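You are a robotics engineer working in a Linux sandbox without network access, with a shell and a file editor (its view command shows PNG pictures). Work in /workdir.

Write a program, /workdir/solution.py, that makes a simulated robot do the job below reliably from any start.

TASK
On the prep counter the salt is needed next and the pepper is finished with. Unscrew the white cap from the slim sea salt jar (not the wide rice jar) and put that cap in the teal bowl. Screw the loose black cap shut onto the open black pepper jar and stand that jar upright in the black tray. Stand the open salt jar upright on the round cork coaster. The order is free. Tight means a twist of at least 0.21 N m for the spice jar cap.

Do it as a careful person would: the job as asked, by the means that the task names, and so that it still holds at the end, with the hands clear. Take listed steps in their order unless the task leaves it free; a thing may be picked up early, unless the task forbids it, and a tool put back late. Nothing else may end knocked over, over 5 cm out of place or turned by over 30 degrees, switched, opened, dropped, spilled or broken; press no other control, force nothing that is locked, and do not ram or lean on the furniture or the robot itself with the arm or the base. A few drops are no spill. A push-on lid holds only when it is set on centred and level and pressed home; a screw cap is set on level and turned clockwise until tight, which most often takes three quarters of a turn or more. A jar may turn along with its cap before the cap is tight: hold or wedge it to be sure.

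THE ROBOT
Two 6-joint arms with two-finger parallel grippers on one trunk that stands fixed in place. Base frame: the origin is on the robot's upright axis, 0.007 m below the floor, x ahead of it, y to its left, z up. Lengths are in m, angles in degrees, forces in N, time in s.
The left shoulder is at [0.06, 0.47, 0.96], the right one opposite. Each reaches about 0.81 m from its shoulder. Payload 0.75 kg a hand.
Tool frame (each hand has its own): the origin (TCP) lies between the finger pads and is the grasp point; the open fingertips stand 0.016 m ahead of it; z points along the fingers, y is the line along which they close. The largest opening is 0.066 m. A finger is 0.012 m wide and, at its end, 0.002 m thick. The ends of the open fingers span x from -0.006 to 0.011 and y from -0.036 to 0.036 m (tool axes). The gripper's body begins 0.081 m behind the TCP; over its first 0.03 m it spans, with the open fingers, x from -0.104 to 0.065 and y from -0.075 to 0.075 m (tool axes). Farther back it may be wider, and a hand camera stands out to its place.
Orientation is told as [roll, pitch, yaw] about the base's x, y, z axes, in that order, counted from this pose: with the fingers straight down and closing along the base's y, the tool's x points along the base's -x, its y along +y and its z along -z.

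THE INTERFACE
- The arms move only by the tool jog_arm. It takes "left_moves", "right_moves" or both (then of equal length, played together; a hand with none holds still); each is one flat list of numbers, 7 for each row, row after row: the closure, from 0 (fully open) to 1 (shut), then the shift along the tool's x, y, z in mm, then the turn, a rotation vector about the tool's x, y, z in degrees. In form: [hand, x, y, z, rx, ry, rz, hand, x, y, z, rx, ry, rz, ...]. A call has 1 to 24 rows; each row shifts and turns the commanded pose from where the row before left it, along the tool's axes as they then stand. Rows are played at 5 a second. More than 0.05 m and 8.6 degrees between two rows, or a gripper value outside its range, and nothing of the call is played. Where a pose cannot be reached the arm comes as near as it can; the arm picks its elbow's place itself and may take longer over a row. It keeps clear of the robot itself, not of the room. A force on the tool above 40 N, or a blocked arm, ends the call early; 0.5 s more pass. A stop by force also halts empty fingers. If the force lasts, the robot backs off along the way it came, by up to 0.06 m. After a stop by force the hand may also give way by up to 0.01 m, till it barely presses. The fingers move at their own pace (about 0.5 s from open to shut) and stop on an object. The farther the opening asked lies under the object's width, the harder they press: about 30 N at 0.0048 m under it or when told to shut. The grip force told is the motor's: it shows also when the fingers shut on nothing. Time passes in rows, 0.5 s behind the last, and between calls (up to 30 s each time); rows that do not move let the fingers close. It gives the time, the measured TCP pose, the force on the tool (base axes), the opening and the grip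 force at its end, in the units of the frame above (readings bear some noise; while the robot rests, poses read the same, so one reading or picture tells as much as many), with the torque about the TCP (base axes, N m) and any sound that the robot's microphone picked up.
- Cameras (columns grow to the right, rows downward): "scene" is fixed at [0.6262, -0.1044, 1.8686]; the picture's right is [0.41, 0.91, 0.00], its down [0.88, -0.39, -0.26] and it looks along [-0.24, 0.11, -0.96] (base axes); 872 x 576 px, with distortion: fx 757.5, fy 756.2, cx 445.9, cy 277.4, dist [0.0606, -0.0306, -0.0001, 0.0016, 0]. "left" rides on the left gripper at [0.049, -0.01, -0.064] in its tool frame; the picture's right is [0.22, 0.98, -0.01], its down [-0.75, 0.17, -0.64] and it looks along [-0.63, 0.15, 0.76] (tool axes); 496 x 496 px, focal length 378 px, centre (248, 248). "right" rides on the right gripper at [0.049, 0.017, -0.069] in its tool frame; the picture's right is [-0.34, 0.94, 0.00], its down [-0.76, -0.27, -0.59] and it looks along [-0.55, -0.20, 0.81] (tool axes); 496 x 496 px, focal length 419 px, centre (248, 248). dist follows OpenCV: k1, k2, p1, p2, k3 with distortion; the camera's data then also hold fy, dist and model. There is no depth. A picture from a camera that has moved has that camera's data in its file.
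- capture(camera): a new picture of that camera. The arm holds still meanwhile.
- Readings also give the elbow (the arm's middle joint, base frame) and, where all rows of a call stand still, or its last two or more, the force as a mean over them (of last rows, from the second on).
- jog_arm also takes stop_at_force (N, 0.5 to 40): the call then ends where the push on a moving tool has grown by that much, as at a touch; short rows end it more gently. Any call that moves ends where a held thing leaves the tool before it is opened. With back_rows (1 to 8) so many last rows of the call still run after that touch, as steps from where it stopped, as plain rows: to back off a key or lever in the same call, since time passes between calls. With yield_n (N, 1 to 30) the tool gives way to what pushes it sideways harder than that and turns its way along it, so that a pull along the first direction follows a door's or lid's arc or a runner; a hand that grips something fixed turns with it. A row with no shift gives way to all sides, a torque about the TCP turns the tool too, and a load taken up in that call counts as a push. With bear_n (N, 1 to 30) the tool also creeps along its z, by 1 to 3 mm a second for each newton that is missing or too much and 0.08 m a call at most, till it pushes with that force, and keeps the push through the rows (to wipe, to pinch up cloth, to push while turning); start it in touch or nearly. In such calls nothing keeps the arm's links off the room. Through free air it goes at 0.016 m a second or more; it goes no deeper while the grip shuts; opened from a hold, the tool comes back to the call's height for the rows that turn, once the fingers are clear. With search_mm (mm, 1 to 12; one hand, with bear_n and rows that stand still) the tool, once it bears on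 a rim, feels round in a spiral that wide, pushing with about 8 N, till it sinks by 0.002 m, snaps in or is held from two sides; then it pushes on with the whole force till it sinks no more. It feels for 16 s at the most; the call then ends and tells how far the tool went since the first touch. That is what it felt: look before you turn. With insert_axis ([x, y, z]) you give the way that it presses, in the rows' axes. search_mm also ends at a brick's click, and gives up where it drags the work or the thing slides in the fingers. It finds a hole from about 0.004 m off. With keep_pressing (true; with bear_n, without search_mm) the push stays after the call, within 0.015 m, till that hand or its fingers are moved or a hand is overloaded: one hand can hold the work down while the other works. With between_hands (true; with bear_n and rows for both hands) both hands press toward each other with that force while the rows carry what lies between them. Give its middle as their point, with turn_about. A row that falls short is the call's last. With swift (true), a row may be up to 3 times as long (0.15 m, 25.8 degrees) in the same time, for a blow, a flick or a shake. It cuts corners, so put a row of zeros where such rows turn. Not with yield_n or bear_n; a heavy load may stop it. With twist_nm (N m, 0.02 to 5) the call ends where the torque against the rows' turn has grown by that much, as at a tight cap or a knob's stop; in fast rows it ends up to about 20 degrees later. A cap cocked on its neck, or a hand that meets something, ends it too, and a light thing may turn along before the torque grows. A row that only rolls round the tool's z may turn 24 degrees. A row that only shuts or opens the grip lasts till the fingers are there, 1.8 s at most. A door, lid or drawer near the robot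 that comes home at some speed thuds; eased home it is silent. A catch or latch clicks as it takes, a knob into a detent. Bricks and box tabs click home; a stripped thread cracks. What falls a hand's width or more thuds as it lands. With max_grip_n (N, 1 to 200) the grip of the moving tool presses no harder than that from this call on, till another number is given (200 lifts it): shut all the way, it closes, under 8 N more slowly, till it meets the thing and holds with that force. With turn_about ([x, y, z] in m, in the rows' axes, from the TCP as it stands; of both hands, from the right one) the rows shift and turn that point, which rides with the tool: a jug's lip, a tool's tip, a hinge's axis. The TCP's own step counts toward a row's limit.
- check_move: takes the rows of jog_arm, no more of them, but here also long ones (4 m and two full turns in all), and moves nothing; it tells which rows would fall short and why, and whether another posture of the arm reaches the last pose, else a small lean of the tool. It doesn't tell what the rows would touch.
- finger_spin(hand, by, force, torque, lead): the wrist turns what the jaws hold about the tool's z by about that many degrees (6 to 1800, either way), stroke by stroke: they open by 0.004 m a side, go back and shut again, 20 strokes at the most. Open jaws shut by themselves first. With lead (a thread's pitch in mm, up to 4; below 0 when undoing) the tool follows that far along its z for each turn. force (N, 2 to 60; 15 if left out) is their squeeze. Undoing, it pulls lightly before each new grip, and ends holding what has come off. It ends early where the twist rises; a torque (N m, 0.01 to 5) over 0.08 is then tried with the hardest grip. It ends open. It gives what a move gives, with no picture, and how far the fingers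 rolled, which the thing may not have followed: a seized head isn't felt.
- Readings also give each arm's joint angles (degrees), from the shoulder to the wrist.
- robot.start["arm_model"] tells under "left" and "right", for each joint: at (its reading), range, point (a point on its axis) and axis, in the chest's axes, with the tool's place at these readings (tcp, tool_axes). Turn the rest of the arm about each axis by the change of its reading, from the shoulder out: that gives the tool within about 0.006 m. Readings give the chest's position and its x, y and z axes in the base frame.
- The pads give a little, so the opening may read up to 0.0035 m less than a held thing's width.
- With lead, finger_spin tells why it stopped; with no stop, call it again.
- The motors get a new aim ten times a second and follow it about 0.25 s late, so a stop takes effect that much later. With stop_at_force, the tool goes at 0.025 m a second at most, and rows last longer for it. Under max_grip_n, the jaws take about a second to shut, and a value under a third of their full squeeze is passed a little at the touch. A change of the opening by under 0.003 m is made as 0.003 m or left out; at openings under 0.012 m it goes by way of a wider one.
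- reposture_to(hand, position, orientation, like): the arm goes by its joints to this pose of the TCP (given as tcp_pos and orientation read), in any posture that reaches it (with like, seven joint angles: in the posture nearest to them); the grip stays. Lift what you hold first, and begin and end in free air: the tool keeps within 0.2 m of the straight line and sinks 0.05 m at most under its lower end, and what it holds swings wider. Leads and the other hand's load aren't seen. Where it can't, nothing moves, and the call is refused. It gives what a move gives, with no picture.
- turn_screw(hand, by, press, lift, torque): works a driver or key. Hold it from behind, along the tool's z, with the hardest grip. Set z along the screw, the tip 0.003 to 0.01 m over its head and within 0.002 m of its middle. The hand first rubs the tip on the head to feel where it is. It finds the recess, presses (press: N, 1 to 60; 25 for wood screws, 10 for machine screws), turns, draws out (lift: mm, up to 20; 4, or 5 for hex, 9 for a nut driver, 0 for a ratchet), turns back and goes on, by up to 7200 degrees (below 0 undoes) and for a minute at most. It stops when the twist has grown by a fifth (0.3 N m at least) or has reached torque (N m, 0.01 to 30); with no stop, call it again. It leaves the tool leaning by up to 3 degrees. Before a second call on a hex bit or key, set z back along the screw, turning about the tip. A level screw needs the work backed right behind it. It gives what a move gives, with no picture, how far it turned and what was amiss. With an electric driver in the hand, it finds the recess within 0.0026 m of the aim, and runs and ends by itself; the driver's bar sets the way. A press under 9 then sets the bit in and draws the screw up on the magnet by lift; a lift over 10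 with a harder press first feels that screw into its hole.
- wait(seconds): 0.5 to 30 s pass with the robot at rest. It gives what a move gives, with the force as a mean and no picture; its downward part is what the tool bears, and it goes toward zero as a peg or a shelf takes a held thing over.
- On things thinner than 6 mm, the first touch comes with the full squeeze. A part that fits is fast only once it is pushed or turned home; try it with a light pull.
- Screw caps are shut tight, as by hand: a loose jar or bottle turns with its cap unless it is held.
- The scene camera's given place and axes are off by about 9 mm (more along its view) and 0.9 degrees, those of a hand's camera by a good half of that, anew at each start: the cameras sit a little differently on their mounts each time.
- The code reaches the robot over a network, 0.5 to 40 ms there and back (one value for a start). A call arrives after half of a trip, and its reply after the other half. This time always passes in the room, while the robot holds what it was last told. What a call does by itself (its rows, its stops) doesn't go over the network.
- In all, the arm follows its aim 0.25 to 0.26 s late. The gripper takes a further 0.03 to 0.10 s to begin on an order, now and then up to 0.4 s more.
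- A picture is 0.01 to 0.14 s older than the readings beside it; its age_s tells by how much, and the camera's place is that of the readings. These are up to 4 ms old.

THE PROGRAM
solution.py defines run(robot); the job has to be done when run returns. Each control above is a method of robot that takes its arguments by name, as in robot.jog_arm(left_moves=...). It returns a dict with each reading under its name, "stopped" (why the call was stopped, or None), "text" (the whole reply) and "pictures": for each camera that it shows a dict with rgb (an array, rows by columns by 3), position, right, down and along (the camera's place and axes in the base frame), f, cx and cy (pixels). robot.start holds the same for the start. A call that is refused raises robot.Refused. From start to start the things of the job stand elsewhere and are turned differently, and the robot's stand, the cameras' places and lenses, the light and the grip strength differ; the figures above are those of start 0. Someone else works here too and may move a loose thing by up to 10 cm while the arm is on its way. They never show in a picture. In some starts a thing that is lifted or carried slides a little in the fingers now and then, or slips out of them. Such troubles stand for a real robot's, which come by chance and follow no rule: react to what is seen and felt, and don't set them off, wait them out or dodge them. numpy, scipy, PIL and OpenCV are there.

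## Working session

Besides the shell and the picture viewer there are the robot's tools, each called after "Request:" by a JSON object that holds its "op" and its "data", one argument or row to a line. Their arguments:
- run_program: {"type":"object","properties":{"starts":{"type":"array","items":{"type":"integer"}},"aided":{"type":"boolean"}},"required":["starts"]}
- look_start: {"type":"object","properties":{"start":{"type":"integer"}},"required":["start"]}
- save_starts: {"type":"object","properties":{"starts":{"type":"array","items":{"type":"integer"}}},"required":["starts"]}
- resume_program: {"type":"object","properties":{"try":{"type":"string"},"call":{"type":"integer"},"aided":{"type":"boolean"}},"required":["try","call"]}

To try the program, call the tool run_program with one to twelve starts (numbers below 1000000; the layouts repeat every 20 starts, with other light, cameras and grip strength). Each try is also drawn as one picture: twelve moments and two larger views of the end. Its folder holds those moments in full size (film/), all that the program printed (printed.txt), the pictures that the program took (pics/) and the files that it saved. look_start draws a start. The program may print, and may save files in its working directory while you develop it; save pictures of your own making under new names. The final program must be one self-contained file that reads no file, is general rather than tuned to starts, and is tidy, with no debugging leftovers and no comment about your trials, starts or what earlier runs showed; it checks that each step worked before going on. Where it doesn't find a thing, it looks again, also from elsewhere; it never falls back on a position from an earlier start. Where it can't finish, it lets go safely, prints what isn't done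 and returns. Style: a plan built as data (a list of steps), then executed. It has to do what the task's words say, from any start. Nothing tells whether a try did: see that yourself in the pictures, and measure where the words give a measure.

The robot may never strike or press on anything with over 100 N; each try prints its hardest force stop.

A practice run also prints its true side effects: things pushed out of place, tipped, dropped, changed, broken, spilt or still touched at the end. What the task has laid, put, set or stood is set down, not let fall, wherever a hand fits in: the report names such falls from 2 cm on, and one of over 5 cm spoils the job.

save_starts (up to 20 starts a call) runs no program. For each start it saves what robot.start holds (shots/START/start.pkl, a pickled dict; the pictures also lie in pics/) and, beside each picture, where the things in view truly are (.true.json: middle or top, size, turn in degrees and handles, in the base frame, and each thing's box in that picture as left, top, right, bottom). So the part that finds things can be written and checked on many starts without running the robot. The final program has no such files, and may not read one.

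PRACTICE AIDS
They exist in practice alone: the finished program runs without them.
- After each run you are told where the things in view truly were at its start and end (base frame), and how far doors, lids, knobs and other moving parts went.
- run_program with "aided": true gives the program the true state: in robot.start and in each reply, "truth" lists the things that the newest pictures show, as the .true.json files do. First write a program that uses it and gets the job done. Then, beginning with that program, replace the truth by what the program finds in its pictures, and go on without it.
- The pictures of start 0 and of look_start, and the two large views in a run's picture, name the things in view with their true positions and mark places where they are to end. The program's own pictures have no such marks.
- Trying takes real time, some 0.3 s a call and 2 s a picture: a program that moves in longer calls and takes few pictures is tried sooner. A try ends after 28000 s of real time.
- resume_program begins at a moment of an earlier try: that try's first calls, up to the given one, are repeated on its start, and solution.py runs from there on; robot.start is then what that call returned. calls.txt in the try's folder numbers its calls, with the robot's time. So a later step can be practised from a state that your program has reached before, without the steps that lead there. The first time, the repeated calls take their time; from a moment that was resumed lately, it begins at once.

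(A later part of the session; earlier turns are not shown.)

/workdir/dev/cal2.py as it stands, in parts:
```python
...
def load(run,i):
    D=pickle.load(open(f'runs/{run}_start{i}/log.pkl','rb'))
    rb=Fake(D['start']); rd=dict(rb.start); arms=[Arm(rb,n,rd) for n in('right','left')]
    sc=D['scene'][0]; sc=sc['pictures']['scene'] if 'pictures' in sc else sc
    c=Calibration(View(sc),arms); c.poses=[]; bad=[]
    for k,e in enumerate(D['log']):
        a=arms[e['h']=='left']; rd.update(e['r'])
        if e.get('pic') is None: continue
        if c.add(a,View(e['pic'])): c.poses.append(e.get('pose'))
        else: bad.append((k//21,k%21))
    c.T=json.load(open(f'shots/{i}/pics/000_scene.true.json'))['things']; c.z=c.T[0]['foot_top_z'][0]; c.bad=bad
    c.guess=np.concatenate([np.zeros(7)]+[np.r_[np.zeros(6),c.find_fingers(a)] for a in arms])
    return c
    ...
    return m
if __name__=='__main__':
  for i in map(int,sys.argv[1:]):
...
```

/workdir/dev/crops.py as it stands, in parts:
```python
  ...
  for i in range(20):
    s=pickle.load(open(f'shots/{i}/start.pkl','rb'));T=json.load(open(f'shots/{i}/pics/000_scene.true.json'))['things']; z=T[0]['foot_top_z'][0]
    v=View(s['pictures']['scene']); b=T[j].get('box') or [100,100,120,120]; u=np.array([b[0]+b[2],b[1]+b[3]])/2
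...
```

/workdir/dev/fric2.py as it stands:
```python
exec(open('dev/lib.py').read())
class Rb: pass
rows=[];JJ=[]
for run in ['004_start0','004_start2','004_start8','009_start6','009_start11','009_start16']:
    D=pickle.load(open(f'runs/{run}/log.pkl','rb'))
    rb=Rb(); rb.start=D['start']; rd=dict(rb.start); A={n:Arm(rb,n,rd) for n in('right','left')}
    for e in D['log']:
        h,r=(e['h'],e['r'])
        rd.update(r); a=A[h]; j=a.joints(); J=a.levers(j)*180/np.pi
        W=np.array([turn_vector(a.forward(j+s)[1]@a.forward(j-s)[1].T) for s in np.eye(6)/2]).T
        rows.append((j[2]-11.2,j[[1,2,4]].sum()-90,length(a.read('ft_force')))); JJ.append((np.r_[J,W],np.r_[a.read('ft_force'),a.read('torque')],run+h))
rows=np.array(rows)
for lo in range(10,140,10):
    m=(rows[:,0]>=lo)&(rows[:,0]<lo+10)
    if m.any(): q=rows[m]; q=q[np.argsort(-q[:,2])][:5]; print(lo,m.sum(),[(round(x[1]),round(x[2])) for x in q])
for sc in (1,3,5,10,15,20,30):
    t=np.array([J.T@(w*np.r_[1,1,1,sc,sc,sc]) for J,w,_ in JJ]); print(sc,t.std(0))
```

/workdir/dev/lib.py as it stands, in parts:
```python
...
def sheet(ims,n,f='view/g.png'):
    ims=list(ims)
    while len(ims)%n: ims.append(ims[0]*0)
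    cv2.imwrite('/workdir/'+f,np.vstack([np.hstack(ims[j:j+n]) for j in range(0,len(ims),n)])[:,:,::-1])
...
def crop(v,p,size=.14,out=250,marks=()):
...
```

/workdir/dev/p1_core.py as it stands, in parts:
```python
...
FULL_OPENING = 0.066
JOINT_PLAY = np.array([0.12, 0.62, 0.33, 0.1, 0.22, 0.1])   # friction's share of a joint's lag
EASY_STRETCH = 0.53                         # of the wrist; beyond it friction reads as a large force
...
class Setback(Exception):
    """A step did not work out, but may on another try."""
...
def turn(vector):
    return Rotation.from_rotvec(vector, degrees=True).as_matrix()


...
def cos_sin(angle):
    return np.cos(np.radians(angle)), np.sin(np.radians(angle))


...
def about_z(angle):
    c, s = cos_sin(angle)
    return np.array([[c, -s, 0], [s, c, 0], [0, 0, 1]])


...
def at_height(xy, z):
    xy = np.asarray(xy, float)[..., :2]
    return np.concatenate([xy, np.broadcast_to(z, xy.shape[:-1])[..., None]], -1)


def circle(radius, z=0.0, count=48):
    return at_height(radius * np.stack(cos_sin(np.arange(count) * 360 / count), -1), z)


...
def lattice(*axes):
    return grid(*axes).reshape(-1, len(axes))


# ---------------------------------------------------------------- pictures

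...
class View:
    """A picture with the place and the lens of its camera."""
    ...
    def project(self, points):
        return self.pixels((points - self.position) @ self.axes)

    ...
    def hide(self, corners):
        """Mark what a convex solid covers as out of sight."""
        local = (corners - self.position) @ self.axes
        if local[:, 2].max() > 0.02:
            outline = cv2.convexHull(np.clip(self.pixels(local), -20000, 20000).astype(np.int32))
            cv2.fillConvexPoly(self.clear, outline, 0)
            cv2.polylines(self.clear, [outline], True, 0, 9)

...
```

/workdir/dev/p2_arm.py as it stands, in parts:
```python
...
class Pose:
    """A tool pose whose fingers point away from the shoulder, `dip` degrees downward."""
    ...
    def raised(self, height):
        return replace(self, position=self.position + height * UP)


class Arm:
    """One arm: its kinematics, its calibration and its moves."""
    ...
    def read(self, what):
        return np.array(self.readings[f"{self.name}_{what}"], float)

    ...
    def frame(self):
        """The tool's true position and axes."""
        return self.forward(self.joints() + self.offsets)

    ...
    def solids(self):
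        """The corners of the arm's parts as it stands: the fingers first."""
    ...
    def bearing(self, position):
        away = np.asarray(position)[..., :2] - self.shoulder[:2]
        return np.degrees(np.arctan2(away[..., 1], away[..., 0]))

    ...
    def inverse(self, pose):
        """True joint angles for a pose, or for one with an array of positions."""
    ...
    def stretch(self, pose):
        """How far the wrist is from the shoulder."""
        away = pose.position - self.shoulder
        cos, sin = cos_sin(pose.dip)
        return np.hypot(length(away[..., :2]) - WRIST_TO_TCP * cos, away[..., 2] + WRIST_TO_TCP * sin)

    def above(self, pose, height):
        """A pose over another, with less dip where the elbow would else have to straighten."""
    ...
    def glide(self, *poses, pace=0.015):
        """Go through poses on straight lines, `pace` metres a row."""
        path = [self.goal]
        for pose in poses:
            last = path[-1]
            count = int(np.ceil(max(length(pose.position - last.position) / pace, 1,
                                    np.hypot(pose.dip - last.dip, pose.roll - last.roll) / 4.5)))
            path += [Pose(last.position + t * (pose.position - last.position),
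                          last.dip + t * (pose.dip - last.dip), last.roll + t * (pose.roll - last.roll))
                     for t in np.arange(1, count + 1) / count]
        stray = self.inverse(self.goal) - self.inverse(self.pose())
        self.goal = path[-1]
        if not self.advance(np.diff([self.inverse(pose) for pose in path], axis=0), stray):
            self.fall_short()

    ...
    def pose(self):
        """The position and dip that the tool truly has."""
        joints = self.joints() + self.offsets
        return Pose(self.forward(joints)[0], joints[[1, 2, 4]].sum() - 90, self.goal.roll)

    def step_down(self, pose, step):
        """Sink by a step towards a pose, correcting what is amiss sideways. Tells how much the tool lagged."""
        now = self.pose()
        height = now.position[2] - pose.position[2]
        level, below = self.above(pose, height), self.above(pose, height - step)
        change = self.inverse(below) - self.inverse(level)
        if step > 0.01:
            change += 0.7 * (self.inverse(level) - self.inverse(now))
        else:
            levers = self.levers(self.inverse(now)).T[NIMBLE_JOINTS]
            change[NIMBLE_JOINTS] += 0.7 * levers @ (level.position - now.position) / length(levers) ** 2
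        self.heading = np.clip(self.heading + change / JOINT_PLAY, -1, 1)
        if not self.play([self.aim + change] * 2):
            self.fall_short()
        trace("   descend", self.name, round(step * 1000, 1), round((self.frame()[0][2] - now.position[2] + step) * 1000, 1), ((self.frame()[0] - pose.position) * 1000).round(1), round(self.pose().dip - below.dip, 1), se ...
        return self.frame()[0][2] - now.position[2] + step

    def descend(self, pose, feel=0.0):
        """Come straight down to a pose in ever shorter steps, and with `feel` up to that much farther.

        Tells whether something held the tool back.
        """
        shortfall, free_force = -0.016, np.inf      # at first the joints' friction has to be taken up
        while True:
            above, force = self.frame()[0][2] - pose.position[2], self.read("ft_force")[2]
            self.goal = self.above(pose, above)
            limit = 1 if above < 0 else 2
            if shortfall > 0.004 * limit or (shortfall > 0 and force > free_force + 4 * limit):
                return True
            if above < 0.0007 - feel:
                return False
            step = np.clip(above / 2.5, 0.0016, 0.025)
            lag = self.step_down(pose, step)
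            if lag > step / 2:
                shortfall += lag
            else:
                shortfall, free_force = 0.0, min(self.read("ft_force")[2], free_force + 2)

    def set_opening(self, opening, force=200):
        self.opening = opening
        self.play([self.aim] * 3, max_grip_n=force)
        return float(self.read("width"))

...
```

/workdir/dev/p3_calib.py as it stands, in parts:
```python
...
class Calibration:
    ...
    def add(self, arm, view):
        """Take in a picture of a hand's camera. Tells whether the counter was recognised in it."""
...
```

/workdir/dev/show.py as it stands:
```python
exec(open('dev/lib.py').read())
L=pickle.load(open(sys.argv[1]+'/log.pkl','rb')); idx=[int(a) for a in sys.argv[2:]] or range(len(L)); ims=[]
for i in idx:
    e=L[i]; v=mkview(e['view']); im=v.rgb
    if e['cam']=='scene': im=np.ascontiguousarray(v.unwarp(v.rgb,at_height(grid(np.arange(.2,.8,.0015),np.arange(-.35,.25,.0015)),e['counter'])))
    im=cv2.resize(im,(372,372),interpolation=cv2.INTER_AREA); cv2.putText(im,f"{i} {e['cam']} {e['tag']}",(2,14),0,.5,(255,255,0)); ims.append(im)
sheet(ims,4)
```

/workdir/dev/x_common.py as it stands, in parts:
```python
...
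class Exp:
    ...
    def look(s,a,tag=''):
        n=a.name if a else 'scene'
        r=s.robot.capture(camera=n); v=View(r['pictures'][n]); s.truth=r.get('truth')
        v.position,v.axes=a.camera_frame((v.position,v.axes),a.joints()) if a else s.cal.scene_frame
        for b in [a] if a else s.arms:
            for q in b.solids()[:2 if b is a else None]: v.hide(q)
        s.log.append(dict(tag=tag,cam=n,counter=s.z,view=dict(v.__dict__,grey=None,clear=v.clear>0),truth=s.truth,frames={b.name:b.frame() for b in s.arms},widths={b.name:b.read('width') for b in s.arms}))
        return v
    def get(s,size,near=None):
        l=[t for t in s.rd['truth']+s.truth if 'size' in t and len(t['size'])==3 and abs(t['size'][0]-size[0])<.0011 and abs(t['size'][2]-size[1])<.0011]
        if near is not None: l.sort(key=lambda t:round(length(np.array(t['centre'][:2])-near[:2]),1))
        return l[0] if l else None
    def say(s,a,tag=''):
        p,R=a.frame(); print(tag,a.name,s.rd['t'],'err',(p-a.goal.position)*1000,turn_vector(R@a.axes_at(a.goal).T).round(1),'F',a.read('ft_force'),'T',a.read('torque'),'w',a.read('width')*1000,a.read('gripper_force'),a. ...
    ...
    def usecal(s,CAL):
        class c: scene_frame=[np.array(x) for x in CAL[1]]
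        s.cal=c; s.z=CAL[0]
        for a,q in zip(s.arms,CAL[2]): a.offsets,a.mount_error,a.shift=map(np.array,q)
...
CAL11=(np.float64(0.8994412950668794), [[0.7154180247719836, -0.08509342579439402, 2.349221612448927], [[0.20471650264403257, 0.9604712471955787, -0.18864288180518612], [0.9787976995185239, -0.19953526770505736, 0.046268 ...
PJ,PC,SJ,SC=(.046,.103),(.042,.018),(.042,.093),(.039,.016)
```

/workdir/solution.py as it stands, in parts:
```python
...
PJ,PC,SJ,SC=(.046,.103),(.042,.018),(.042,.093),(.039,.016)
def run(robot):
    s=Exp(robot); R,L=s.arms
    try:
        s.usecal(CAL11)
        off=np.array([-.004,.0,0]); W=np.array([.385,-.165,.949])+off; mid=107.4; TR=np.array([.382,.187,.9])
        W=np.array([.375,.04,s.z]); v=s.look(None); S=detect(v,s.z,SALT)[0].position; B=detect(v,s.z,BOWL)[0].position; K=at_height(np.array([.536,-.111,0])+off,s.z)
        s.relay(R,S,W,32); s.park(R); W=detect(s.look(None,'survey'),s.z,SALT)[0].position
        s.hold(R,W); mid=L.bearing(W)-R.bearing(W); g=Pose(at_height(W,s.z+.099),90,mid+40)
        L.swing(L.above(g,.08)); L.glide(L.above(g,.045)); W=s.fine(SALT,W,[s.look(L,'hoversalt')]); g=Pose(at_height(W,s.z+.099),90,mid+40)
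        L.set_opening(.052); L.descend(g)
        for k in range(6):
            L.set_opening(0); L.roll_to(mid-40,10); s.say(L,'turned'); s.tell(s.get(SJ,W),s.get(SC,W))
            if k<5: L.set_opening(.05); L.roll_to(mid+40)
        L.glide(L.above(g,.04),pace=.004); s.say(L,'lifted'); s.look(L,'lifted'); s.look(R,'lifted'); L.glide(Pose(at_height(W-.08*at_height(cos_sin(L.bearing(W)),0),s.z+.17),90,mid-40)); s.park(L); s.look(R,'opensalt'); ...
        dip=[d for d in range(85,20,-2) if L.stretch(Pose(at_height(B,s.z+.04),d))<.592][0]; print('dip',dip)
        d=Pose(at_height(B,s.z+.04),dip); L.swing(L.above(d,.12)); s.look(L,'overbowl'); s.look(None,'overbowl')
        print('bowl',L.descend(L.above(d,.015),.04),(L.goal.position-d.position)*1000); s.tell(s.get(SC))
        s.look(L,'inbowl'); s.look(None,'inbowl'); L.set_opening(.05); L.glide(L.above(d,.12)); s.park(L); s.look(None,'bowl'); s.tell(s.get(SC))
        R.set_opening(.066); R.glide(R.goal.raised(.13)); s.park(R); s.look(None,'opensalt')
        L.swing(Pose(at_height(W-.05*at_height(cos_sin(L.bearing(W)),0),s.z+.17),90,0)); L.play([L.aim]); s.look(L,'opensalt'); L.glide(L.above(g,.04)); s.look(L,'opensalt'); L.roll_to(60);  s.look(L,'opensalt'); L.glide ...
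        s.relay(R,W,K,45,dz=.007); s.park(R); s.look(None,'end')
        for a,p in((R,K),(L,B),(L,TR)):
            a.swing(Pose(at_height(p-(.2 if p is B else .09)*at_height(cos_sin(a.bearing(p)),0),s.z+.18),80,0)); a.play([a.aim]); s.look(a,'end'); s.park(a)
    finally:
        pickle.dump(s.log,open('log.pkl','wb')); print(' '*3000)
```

View /workdir/view/g.png

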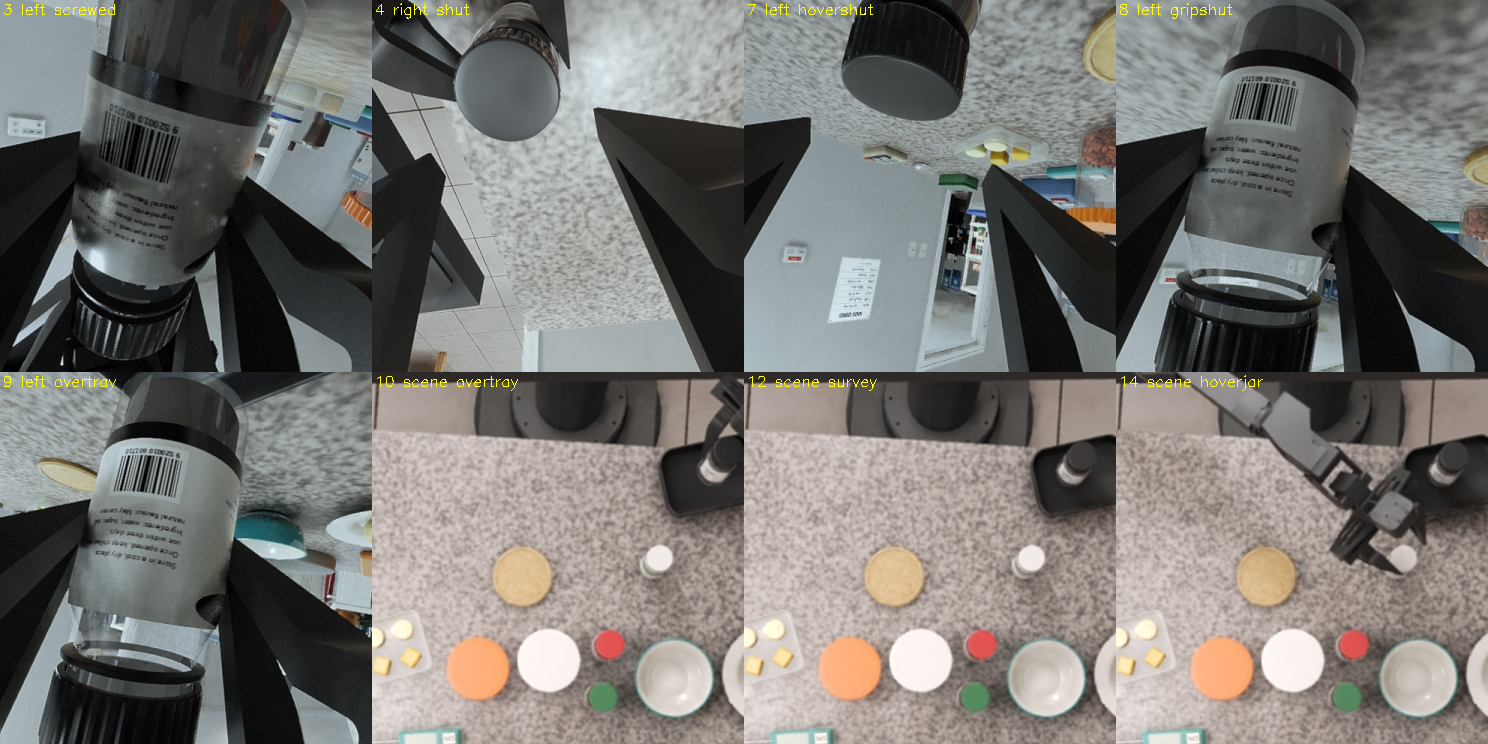

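```bash
cd /workdir && cat runs/020_start11/printed.txt | cut -c1-150 | grep -v "array" | awk '!/descend/ || ($4>2.5 || $4<-2.5)' | head -70; python3 dev/show.py runs/020_start11 9 10 12 13 14 16 18 19 21 26 27 28
```

```text
   descend right 24.9 2.7 [ 0.1  0.6 40.1] -0.4 [-12.3 -14.6  -0.3]
   descend right 3.2 -3.3 [0.1 0.  1.5] 0.6 [-20.4 -26.1  -1.5]
at right 430.5 err [0.17 0.38 0.  ] [-0.4 -0.1  0. ] F [-12.6 -16.6  -0.4] T [ 0.34 -0.21  0.02] w 65.60000000000001 0.1 None
grip right 431.9 err [-0.11  0.57 -0.1 ] [-0.2  0.2 -0.1] F [-4.5 -6.4  2.8] T [-0.11  0.18  0.05] w 40.099999999999994 32.8 None
lift right 433.2 err [ -1.67   0.43 -24.16] [-1.8  1.2  0.3] F [ 2.5  2.2 -8.1] T [ 0.06 -0.07 -0.03] w 40.099999999999994 33.0 None
over right 436.2 err [1.37 0.59 8.46] [ 0.9 -0.6 -0.2] F [12.7 17.6 -2.5] T [-0.42  0.22 -0.01] w 40.099999999999994 32.9 None
   descend right 13.8 12.1 [ 0.2  0.5 32.8] -1.6 [ 4.7  7.7 -0.8]
   descend right 13.1 10.4 [-0.4 -1.  30.1] -1.4 [2.5 4.7 3.8]
   descend right 12.0 4.6 [-0.1 -0.6 22.6] -0.7 [0.1 1.8 5.9]
True [ 0.    0.   -3.25]
 right 452.3 err [0.32 0.33 0.  ] [ 1.4 -0.8 -0.1] F [2.2 1.4 9. ] T [-0.44  0.25  0.04] w 40.099999999999994 32.2 None
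open right 453.6 err [ 0.59  0.07 -3.54] [ 1.  -0.8 -0. ] F [-0.6 -0.7  5.3] T [ 0.1  -0.04 -0.04] w 66.0 0.1 None
hold h 0.050208080468352075 [ 0.04  0.02 -0.06] [-0.    0.    0.   -0.13 -0.3  -0.3 ]
swung right 461.8 err [ 0.71 -0.45 -3.98] [-0.6  0.4  0.1] F [0.7 1.2 6.3] T [-0.37  0.2  -0.01] w 66.0 0.0 None
hold right 471.3 err [-1.05 -0.05  0.  ] [ 0.2 -0.1 -0.1] F [1.6 3.9 6.4] T [-0.35  0.26 -0.04] w 66.0 0.1 None
held right 472.7 err [-0.96 -0.14 -0.  ] [ 0.2 -0.1 -0.1] F [1.4 3.6 5.8] T [-0.23  0.18 -0.06] w 40.300000000000004 33.0 None
measure salt jar [ 1.26 -0.11  1.32  6.39] 44 44
measure salt jar [ 1.26 -0.11  1.32  6.39] 44 44
   descend left 17.6 3.5 [ 1.  -1.7 29.9] -0.5 [ 3.2 -3.1  6.6]
   descend left 2.5 -2.6 [-0.2  0.5  1. ] 0.8 [-14.   20.9  -7.3]
turned left 487.5 err [ 0.02 -1.78  0.85] [-0.2 -0.  -0.6] F [  7.7 -10.1   9.7] T [ 0.09  0.39 -0.12] w 36.900000000000006 32.4 None
     [([0.377, 0.043, 0.944], 99.0, 1), ([0.377, 0.043, 0.987], 174.0, 1)]
turned left 494.1 err [ 0.71 -1.67 -1.31] [-0.  -0.  -0.5] F [ 7.3 -8.4 10.8] T [ 0.14  0.25 -0.09] w 36.900000000000006 33.1 None
     [([0.378, 0.043, 0.944], 99.0, 1), ([0.378, 0.042, 0.988], -107.0, 1)]
turned left 500.4 err [ 0.98 -1.36 -1.87] [ 0.1  0.1 -0.5] F [ 12.2 -16.4  13.5] T [ 0.29  0.29 -0.1 ] w 37.0 33.2 None
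     [([0.378, 0.043, 0.944], 99.0, 0), ([0.378, 0.042, 0.989], -27.0, 0)]
turned left 507.1 err [ 0.41 -1.76 -1.31] [-0.   0.  -0.4] F [-1.3  3.6  3.5] T [-0.24  0.04 -0.07] w 37.0 32.6 None
     [([0.378, 0.043, 0.944], 99.0, 0), ([0.377, 0.042, 0.989], 51.0, 1)]
turned left 513.4 err [ 0.21 -1.27 -1.87] [ 0.2  0.1 -0.5] F [-4.7  7.   0. ] T [-0.08  0.1  -0.02] w 37.400000000000006 32.8 None
     [([0.378, 0.043, 0.944], 99.0, 0), ([0.377, 0.043, 0.989], 130.0, 1)]
turned left 520.0 err [ 0.09 -0.89 -2.79] [ 0.4  0.3 -0.4] F [-9.  13.9  0.3] T [-0.35 -0.05 -0.05] w 37.5 32.9 None
     [([0.378, 0.043, 0.944], 99.0, 0), ([0.377, 0.043, 0.989], -150.0, 1)]
lifted left 524.3 err [ 0.55 -2.64 -1.61] [-0.2 -0.1 -0.1] F [ 14.6 -23.    8.7] T [0.35 0.21 0.06] w 37.5 32.9 None
dip 45
   descend left 25.0 3.6 [ 0.7 -0.2 69.4] -0.8 [-3.4  2.4  3.2]
   descend left 11.1 2.7 [ 0.5 -0.5 19.4] -0.4 [ 2.3 -0.6  5.3]
   descend left 7.8 -5.8 [0.1 0.5 5.8] 0.6 [-26.4  15.6  -3.6]
bowl True [ 0.    0.   14.91]
     [([0.701, 0.122, 0.947], 77.0, 46)]
     [([0.712, 0.116, 0.912], 83.0, 0)]
   descend right 25.0 8.2 [ 1.7  1.3 72.2] -0.5 [2.  2.7 7.9]
at right 578.1 err [-0.02  0.18  0.  ] [-0.  -0.  -0.1] F [1.6 1.1 5.8] T [-0.38  0.16 -0.01] w 65.9 0.0 None
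grip right 579.5 err [ 0.5 -0.1  0. ] [ 0.  -0.  -0.1] F [2.  1.  4.7] T [ 0.13 -0.01 -0.01] w 39.9 33.3 None
lift right 580.8 err [ -0.62  -0.35 -17.41] [-1.4  0.8  0.1] F [ -0.5  -0.4 -11.1] T [ 0.25 -0.24  0.03] w 39.9 32.8 None
over right 584.6 err [-0.38 -0.04  9.07] [ 0.6 -0.7  0.2] F [-12.5  -8.5  -4.9] T [-0.01 -0.11  0.02] w 39.9 32.8 None
   descend right 14.0 9.3 [ 2.   1.  30.4] -1.1 [-3.1 -1.2  1.8]
   descend right 12.2 2.7 [ 0.8 -0.1 20.9] -0.4 [2.5 2.4 5.6]
True [0.   0.   1.16]
 right 596.0 err [0.5  0.65 0.  ] [ 0.6 -0.8  0. ] F [5.  3.6 9.6] T [-0.26  0.46  0.03] w 39.800000000000004 32.9 None
open right 598.2 err [ 0.68  0.37 -0.52] [ 0.5 -0.7 -0.1] F [-4.7 -4.2 -1.8] T [ 0.29 -0.29  0.01] w 65.8 0.1 None
                                                                                                                                                      
```

View /workdir/view/g.png

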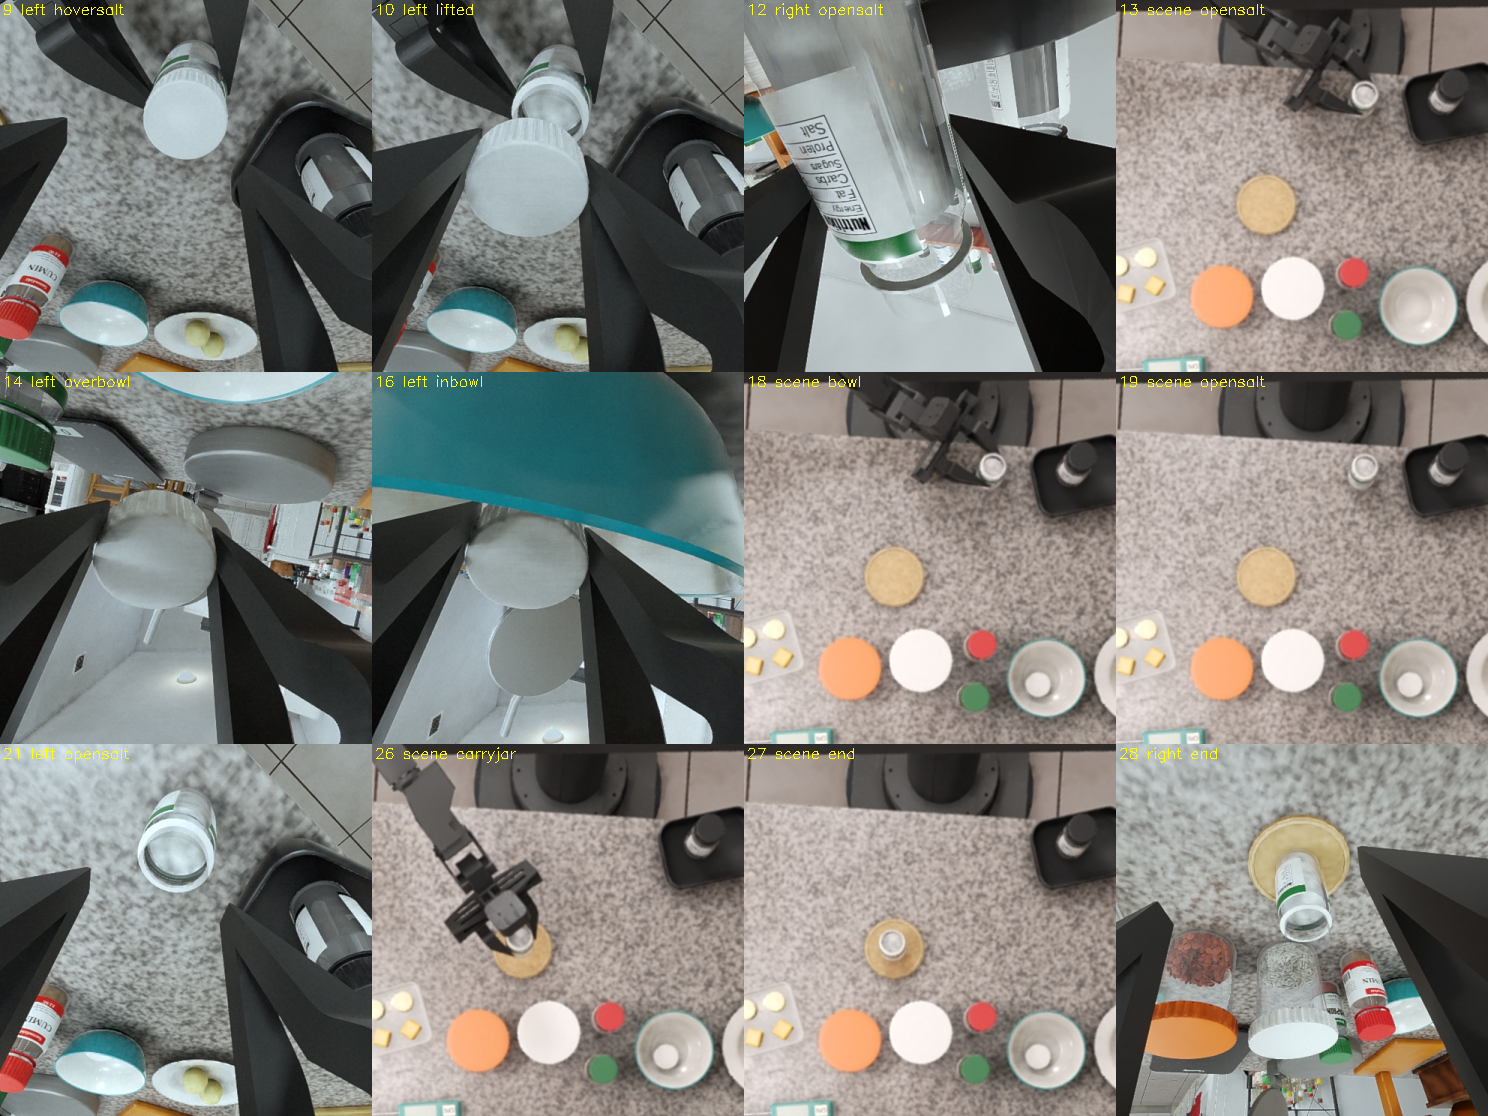

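```bash
cd /workdir
cat >> dev/fric2.py <<'E'
import collections
d=collections.defaultdict(list)
for J,w,k in JJ: d[k].append(w[2])
for k,v in d.items(): print(k,np.sort(v)[-4:],np.sort(v)[:2])
E
python3 dev/fric2.py | tail -12; grep capture runs/020_start11/calls.txt | tail -17 | head -5
python3 - <<'E'
s=open('dev/p2_arm.py').read()
a=s.index('        shortfall, free_force ='); b=s.index('    def set_opening(')
s=s[:a]+'''        friction = 7.0
        for _ in range(70):
            height = self.frame()[0][2] - pose.position[2]
            if height < 0.0007 - feel:
                return False
            self.step_down(pose, np.clip(height / 2.5, 0.0016, 0.02))
            force = self.read("ft_force")[2]
            if force > friction + (4 if height < 0.002 else 10):
                return True
            if height > 0.002:
                friction = max(friction, min(force, friction + 1))
        raise Setback(f"the {self.name} hand does not come down")

    def rise(self, pose):
        """Go up to a pose, in spite of the friction."""
        for _ in range(5):
            self.glide(pose, pace=0.008)
            if self.frame()[0][2] > pose.position[2] - 0.003:
                return

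'''+s[b:]
s=s.replace('''        return self.frame()[0][2] - now.position[2] + step
''','''        self.goal = self.above(pose, self.frame()[0][2] - pose.position[2])
''').replace(" Tells how much the tool lagged.","")
s=s.replace('''        stray = self.inverse(self.goal) - self.inverse(self.pose())
''','''        now = self.pose()
        stray = self.inverse(self.goal.raised(max(now.position[2] - self.goal.position[2], 0))) - self.inverse(now)
''')
open('dev/p2_arm.py','w').write(s)
s=open('dev/p1_core.py').read()
s=s.replace("[0.12, 0.62, 0.33,","[0.12, 0.95, 0.28,")
open('dev/p1_core.py','w').write(s)
open('dev/x13.py','w').write('''def run(robot):
    s=Exp(robot); R,L=s.arms
    try:
        s.usecal(CAL11); L.goal=L.pose(); L.opening=R.opening=0; P=L.goal.position; out=at_height(cos_sin(L.bearing(P)),0); print(P,L.goal.dip)
        for off,dip in((0,45),(.01,42),(-.012,50)):
            d=Pose(at_height(P+off*out,s.z+.03),dip); L.rise(L.above(d,.04)); s.say(L,'rose'); print('OFF',off,dip,L.stretch(d))
            for k in range(40):
                L.step_down(d,.002); b=[t for t in s.rd['truth'] if t['name']=='bowl'][0]; c=s.get(SC)
                if L.frame()[0][2]-s.z<.05: print('H %.1f'%((L.frame()[0][2]-s.z)*1000),L.read('ft_force')[2],b['centre'],b['tilt'],c and c['centre'])
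                if b['tilt']>0 or L.read('ft_force')[2]>11 or L.frame()[0][2]-s.z<.026: break
            s.look(L)
    finally:
        pickle.dump(s.log,open('log.pkl','wb')); print(' '*3000)
''')
E
cat dev/p[0-4]_*.py dev/x_common.py dev/x13.py > solution.py; python3 -c "import solution"
```

```text
004_start0right [ 9.   9.5 11.1 11.7] [-17.7 -17. ]
004_start0left [7.6 7.7 8.2 8.6] [-13.7 -12.3]
004_start2right [ 8.5  8.8  9.3 10.8] [-16.3 -14.6]
004_start2left [ 7.4  8.6  8.9 11.2] [-14.7 -13.4]
004_start8right [8.8 9.4 9.6 9.9] [-17.4 -15.8]
004_start8left [ 8.6  9.   9.9 10.4] [-15.4 -14.8]
009_start6right [6.  8.1 8.2 9.3] [-14.5 -10.2]
009_start6left [ 7.4  7.5  9.7 10.6] [-15.3 -14.1]
009_start11right [7.4 7.4 7.6 8.5] [-15.7 -15.3]
009_start11left [4.1 5.4 6.3 7.9] [-13.1 -12.7]
009_start16right [7.1 7.9 8.  8.2] [-15.2 -14.7]
009_start16left [5.2 6.3 7.  7.8] [-12.8 -12.7]
491 533.6 s capture
492 533.6 s capture
502 542.1 s capture
503 542.2 s capture
507 547.9 s capture
```

Request:
{"op": "resume_program", "data": {
  "try": "020_start11",
  "call": 501,
  "aided": true
}}

```text
start 11: the program ran to its end; ended at 633 s after 99 calls; force stops 0; side effects: salt jar is still touched; salt jar/cap is still touched; prep bowl is still touched; picture: runs/021_start11/film.png
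truly, at the start (base frame, m): spice jar middle [0.522, 0.098, 0.944], turned 87.0 degrees; spice jar cap middle [0.522, 0.098, 0.986], turned 87.0 degrees; bowl middle [0.702, 0.124, 0.924], turned -111.0 degrees; spice jar middle [0.443, -0.223, 0.949], turned 151.0 degrees; takeout tray middle [0.382, 0.187, 0.913], turned 102.0 degrees; coaster middle [0.536, -0.111, 0.901], turned 29.0 degrees; spice jar cap middle [0.418, -0.079, 0.907], turned -120.0 degrees; orange half middle [0.604, 0.626, 0.927], turned -37.0 degrees; spice jar cap middle [0.652, 0.021, 0.995], turned -94.0 degrees; rice jar lid middle [0.675, -0.071, 1.003], turned -94.0 degrees; orange half middle [0.657, 0.687, 0.927], turned -37.0 degrees
truly, at the end (base frame, m): spice jar middle [0.378, 0.043, 0.944], turned 99.0 degrees; spice jar cap middle [0.691, 0.128, 0.937], turned 80.0 degrees; bowl middle [0.701, 0.126, 0.926], turned -111.0 degrees; spice jar middle [0.372, 0.173, 0.953], turned 152.0 degrees; takeout tray middle [0.382, 0.187, 0.913], turned 102.0 degrees; coaster middle [0.536, -0.111, 0.901], turned 29.0 degrees; spice jar middle [0.652, 0.021, 0.949], turned -94.0 degrees; spice jar middle [0.731, 0.01, 0.949], turned -84.0 degrees; spice jar cap middle [0.652, 0.021, 0.995], turned -94.0 degrees; spice jar cap middle [0.731, 0.01, 0.995], turned -84.0 degrees; dough ball middle [0.691, 0.267, 0.919], turned -111.0 degrees; spice jar cap middle [0.372, 0.173, 0.999], turned 46.0 degrees; side plate middle [0.699, 0.288, 0.909], turned -111.0 degrees; dough ball middle [0.706, 0.309, 0.919], turned -111.0 degrees; rice jar lid middle [0.675, -0.071, 1.003], turned -94.0 degrees; tortilla press middle [0.986, 0.106, 0.915], turned -137.0 degrees
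truly, parts that move: kitchen timer minute button slides from 0 (shut) to 3 (open) mm: -0 at the start, -0 to -0 on the way, -0 at the end; kitchen timer second button slides from 0 (shut) to 3 (open) mm: -0 at the start, -0 to -0 on the way, -0 at the end; kitchen timer start button slides from 0 (shut) to 3 (open) mm: -0 at the start, -0 to -0 on the way, -0 at the end
```

```bash
cd /workdir && cat runs/021_start11/printed.txt | cut -c1-120 | grep -v "descend" | head -70; cat > dev/crops2.py <<'E'
exec(open('dev/lib.py').read())
import os
class Rb: pass
def scene(i):
    """start picture with the camera fitted to the true boxes"""
    s=pickle.load(open(f'shots/{i}/start.pkl','rb'));T=json.load(open(f'shots/{i}/pics/000_scene.true.json'))['things']; z=T[0]['foot_top_z'][0]
    v=View(s['pictures']['scene']); p0,A0=v.position.copy(),v.axes.copy(); h,w=v.grey.shape
    U=[t for t in T if 'size' in t and len(t['size'])==3 and min(t['box'])>1 and t['box'][2]<w-2 and t['box'][3]<h-2]
    def err(x):
        v.position,v.axes=p0+x[:3]*.01,turn(x[3:])@A0; e=[x]
        for t in U:
            u=v.project(t['centre']+(lattice(*[[-.5,.5]]*3)*t['size'])@about_z(t['yaw']).T); e.append(((u.min(0)+u.max(0))/2+.5-np.add(t['box'][:2],t['box'][2:])/2)/.4)
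        return np.concatenate(e)
    err(least_squares(err,np.zeros(6),loss='soft_l1').x)
    rb=Rb(); rb.start=s
    for n in('right','left'):
        for q in Arm(rb,n,dict(s)).solids(): v.hide(q.mean(0)+(q-q.mean(0))*1.15)
    return v,z,T
if __name__=='__main__':
    ims=[]
    for j,dz in((3,.085),(6,.018)):
      for i in range(40):
        v,z,T=scene(i); p=at_height(T[j]['centre'],z+dz); im=crop(v,p,.11,148,[(p+circle(.0214,count=8),(255,0,0))]); cv2.putText(im,str(i),(2,12),0,.45,(255,255,0)); ims.append(im)
    sheet(ims,10)
E
python3 dev/crops2.py
```

```text
[0.7  0.13 0.95] 44.094239538238526
rose left 544.2 err [-0.74 -0.2   1.56] [-2.   0.8  1.7] F [11.9 -8.  -3.8] T [-0.01 -0.14  0.06] w 37.5 33.1 None
OFF 0 45 0.5870579035309356
H 48.3 0.8 [0.702, 0.124, 0.924] 0 [0.703, 0.124, 0.941]
H 49.2 5.8 [0.702, 0.124, 0.924] 0 [0.704, 0.123, 0.941]
H 46.5 0.1 [0.702, 0.124, 0.924] 0 [0.703, 0.124, 0.939]
H 44.8 -1.3 [0.702, 0.125, 0.925] 2 [0.703, 0.124, 0.937]
rose left 573.2 err [ 1.69  1.07 -0.89] [-1.8  1.1  1.8] F [-3.8  2.8 -6.2] T [ 0.01 -0.03 -0.02] w 37.5 33.5 None
OFF 0.01 42 0.5884514688666109
H 49.0 3.2 [0.702, 0.124, 0.924] 0 [0.71, 0.117, 0.942]
H 48.6 4.6 [0.702, 0.124, 0.924] 0 [0.71, 0.116, 0.941]
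H 47.1 -0.1 [0.702, 0.124, 0.924] 0 [0.71, 0.116, 0.94]
H 47.1 6.0 [0.702, 0.124, 0.924] 0 [0.71, 0.116, 0.94]
H 46.1 1.0 [0.702, 0.125, 0.925] 2 [0.711, 0.118, 0.939]
rose left 602.4 err [0.33 0.1  3.98] [-1.7  0.7  2. ] F [ 23.9 -12.2  -0.1] T [ 0.09  0.35 -0.03] w 37.5 33.3 None
OFF -0.012 50 0.5901900424501524
H 47.4 -2.3 [0.702, 0.125, 0.924] 0 [0.69, 0.128, 0.94]
H 47.3 -0.6 [0.702, 0.125, 0.924] 0 [0.69, 0.128, 0.94]
H 47.2 6.6 [0.702, 0.125, 0.924] 0 [0.691, 0.128, 0.94]
H 44.9 -1.1 [0.701, 0.126, 0.926] 3 [0.691, 0.128, 0.937]
                                                                                                                        Traceback (most recent call last):
  File "/workdir/dev/crops2.py", line 23, in <module>
    v,z,T=scene(i); p=at_height(T[j]['centre'],z+dz); im=crop(v,p,.11,148,[(p+circle(.0214,count=8),(255,0,0))]); cv2.putText(im,str(i),(2,12),0,.45,(255,255,0)); ims.append(im)
          ~~~~~^^^
  File "/workdir/dev/crops2.py", line 8, in scene
    U=[t for t in T if 'size' in t and len(t['size'])==3 and min(t['box'])>1 and t['box'][2]<w-2 and t['box'][3]<h-2]
                                                                 ~^^^^^^^
KeyError: 'box'
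```

View /workdir/view/g.png

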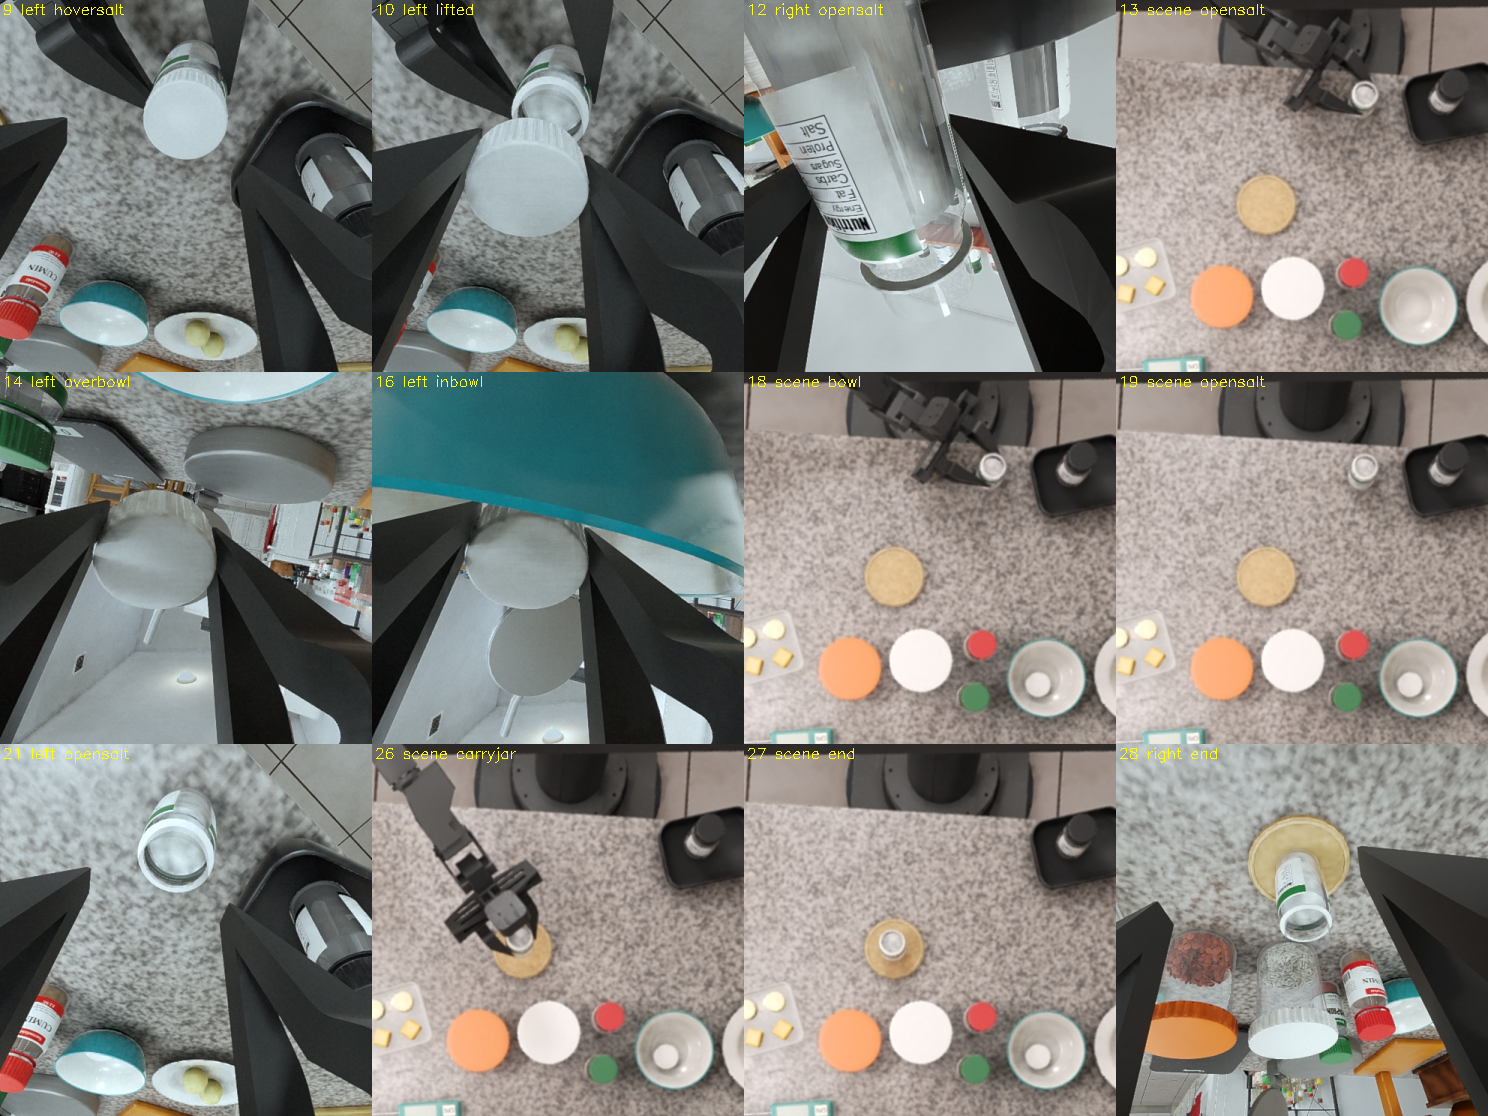

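```bash
cd /workdir; sed -i "s/if 'size' in t and len/if 'box' in t and 'size' in t and len/" dev/crops2.py && python3 dev/crops2.py && echo ok
```

```text
ok
```

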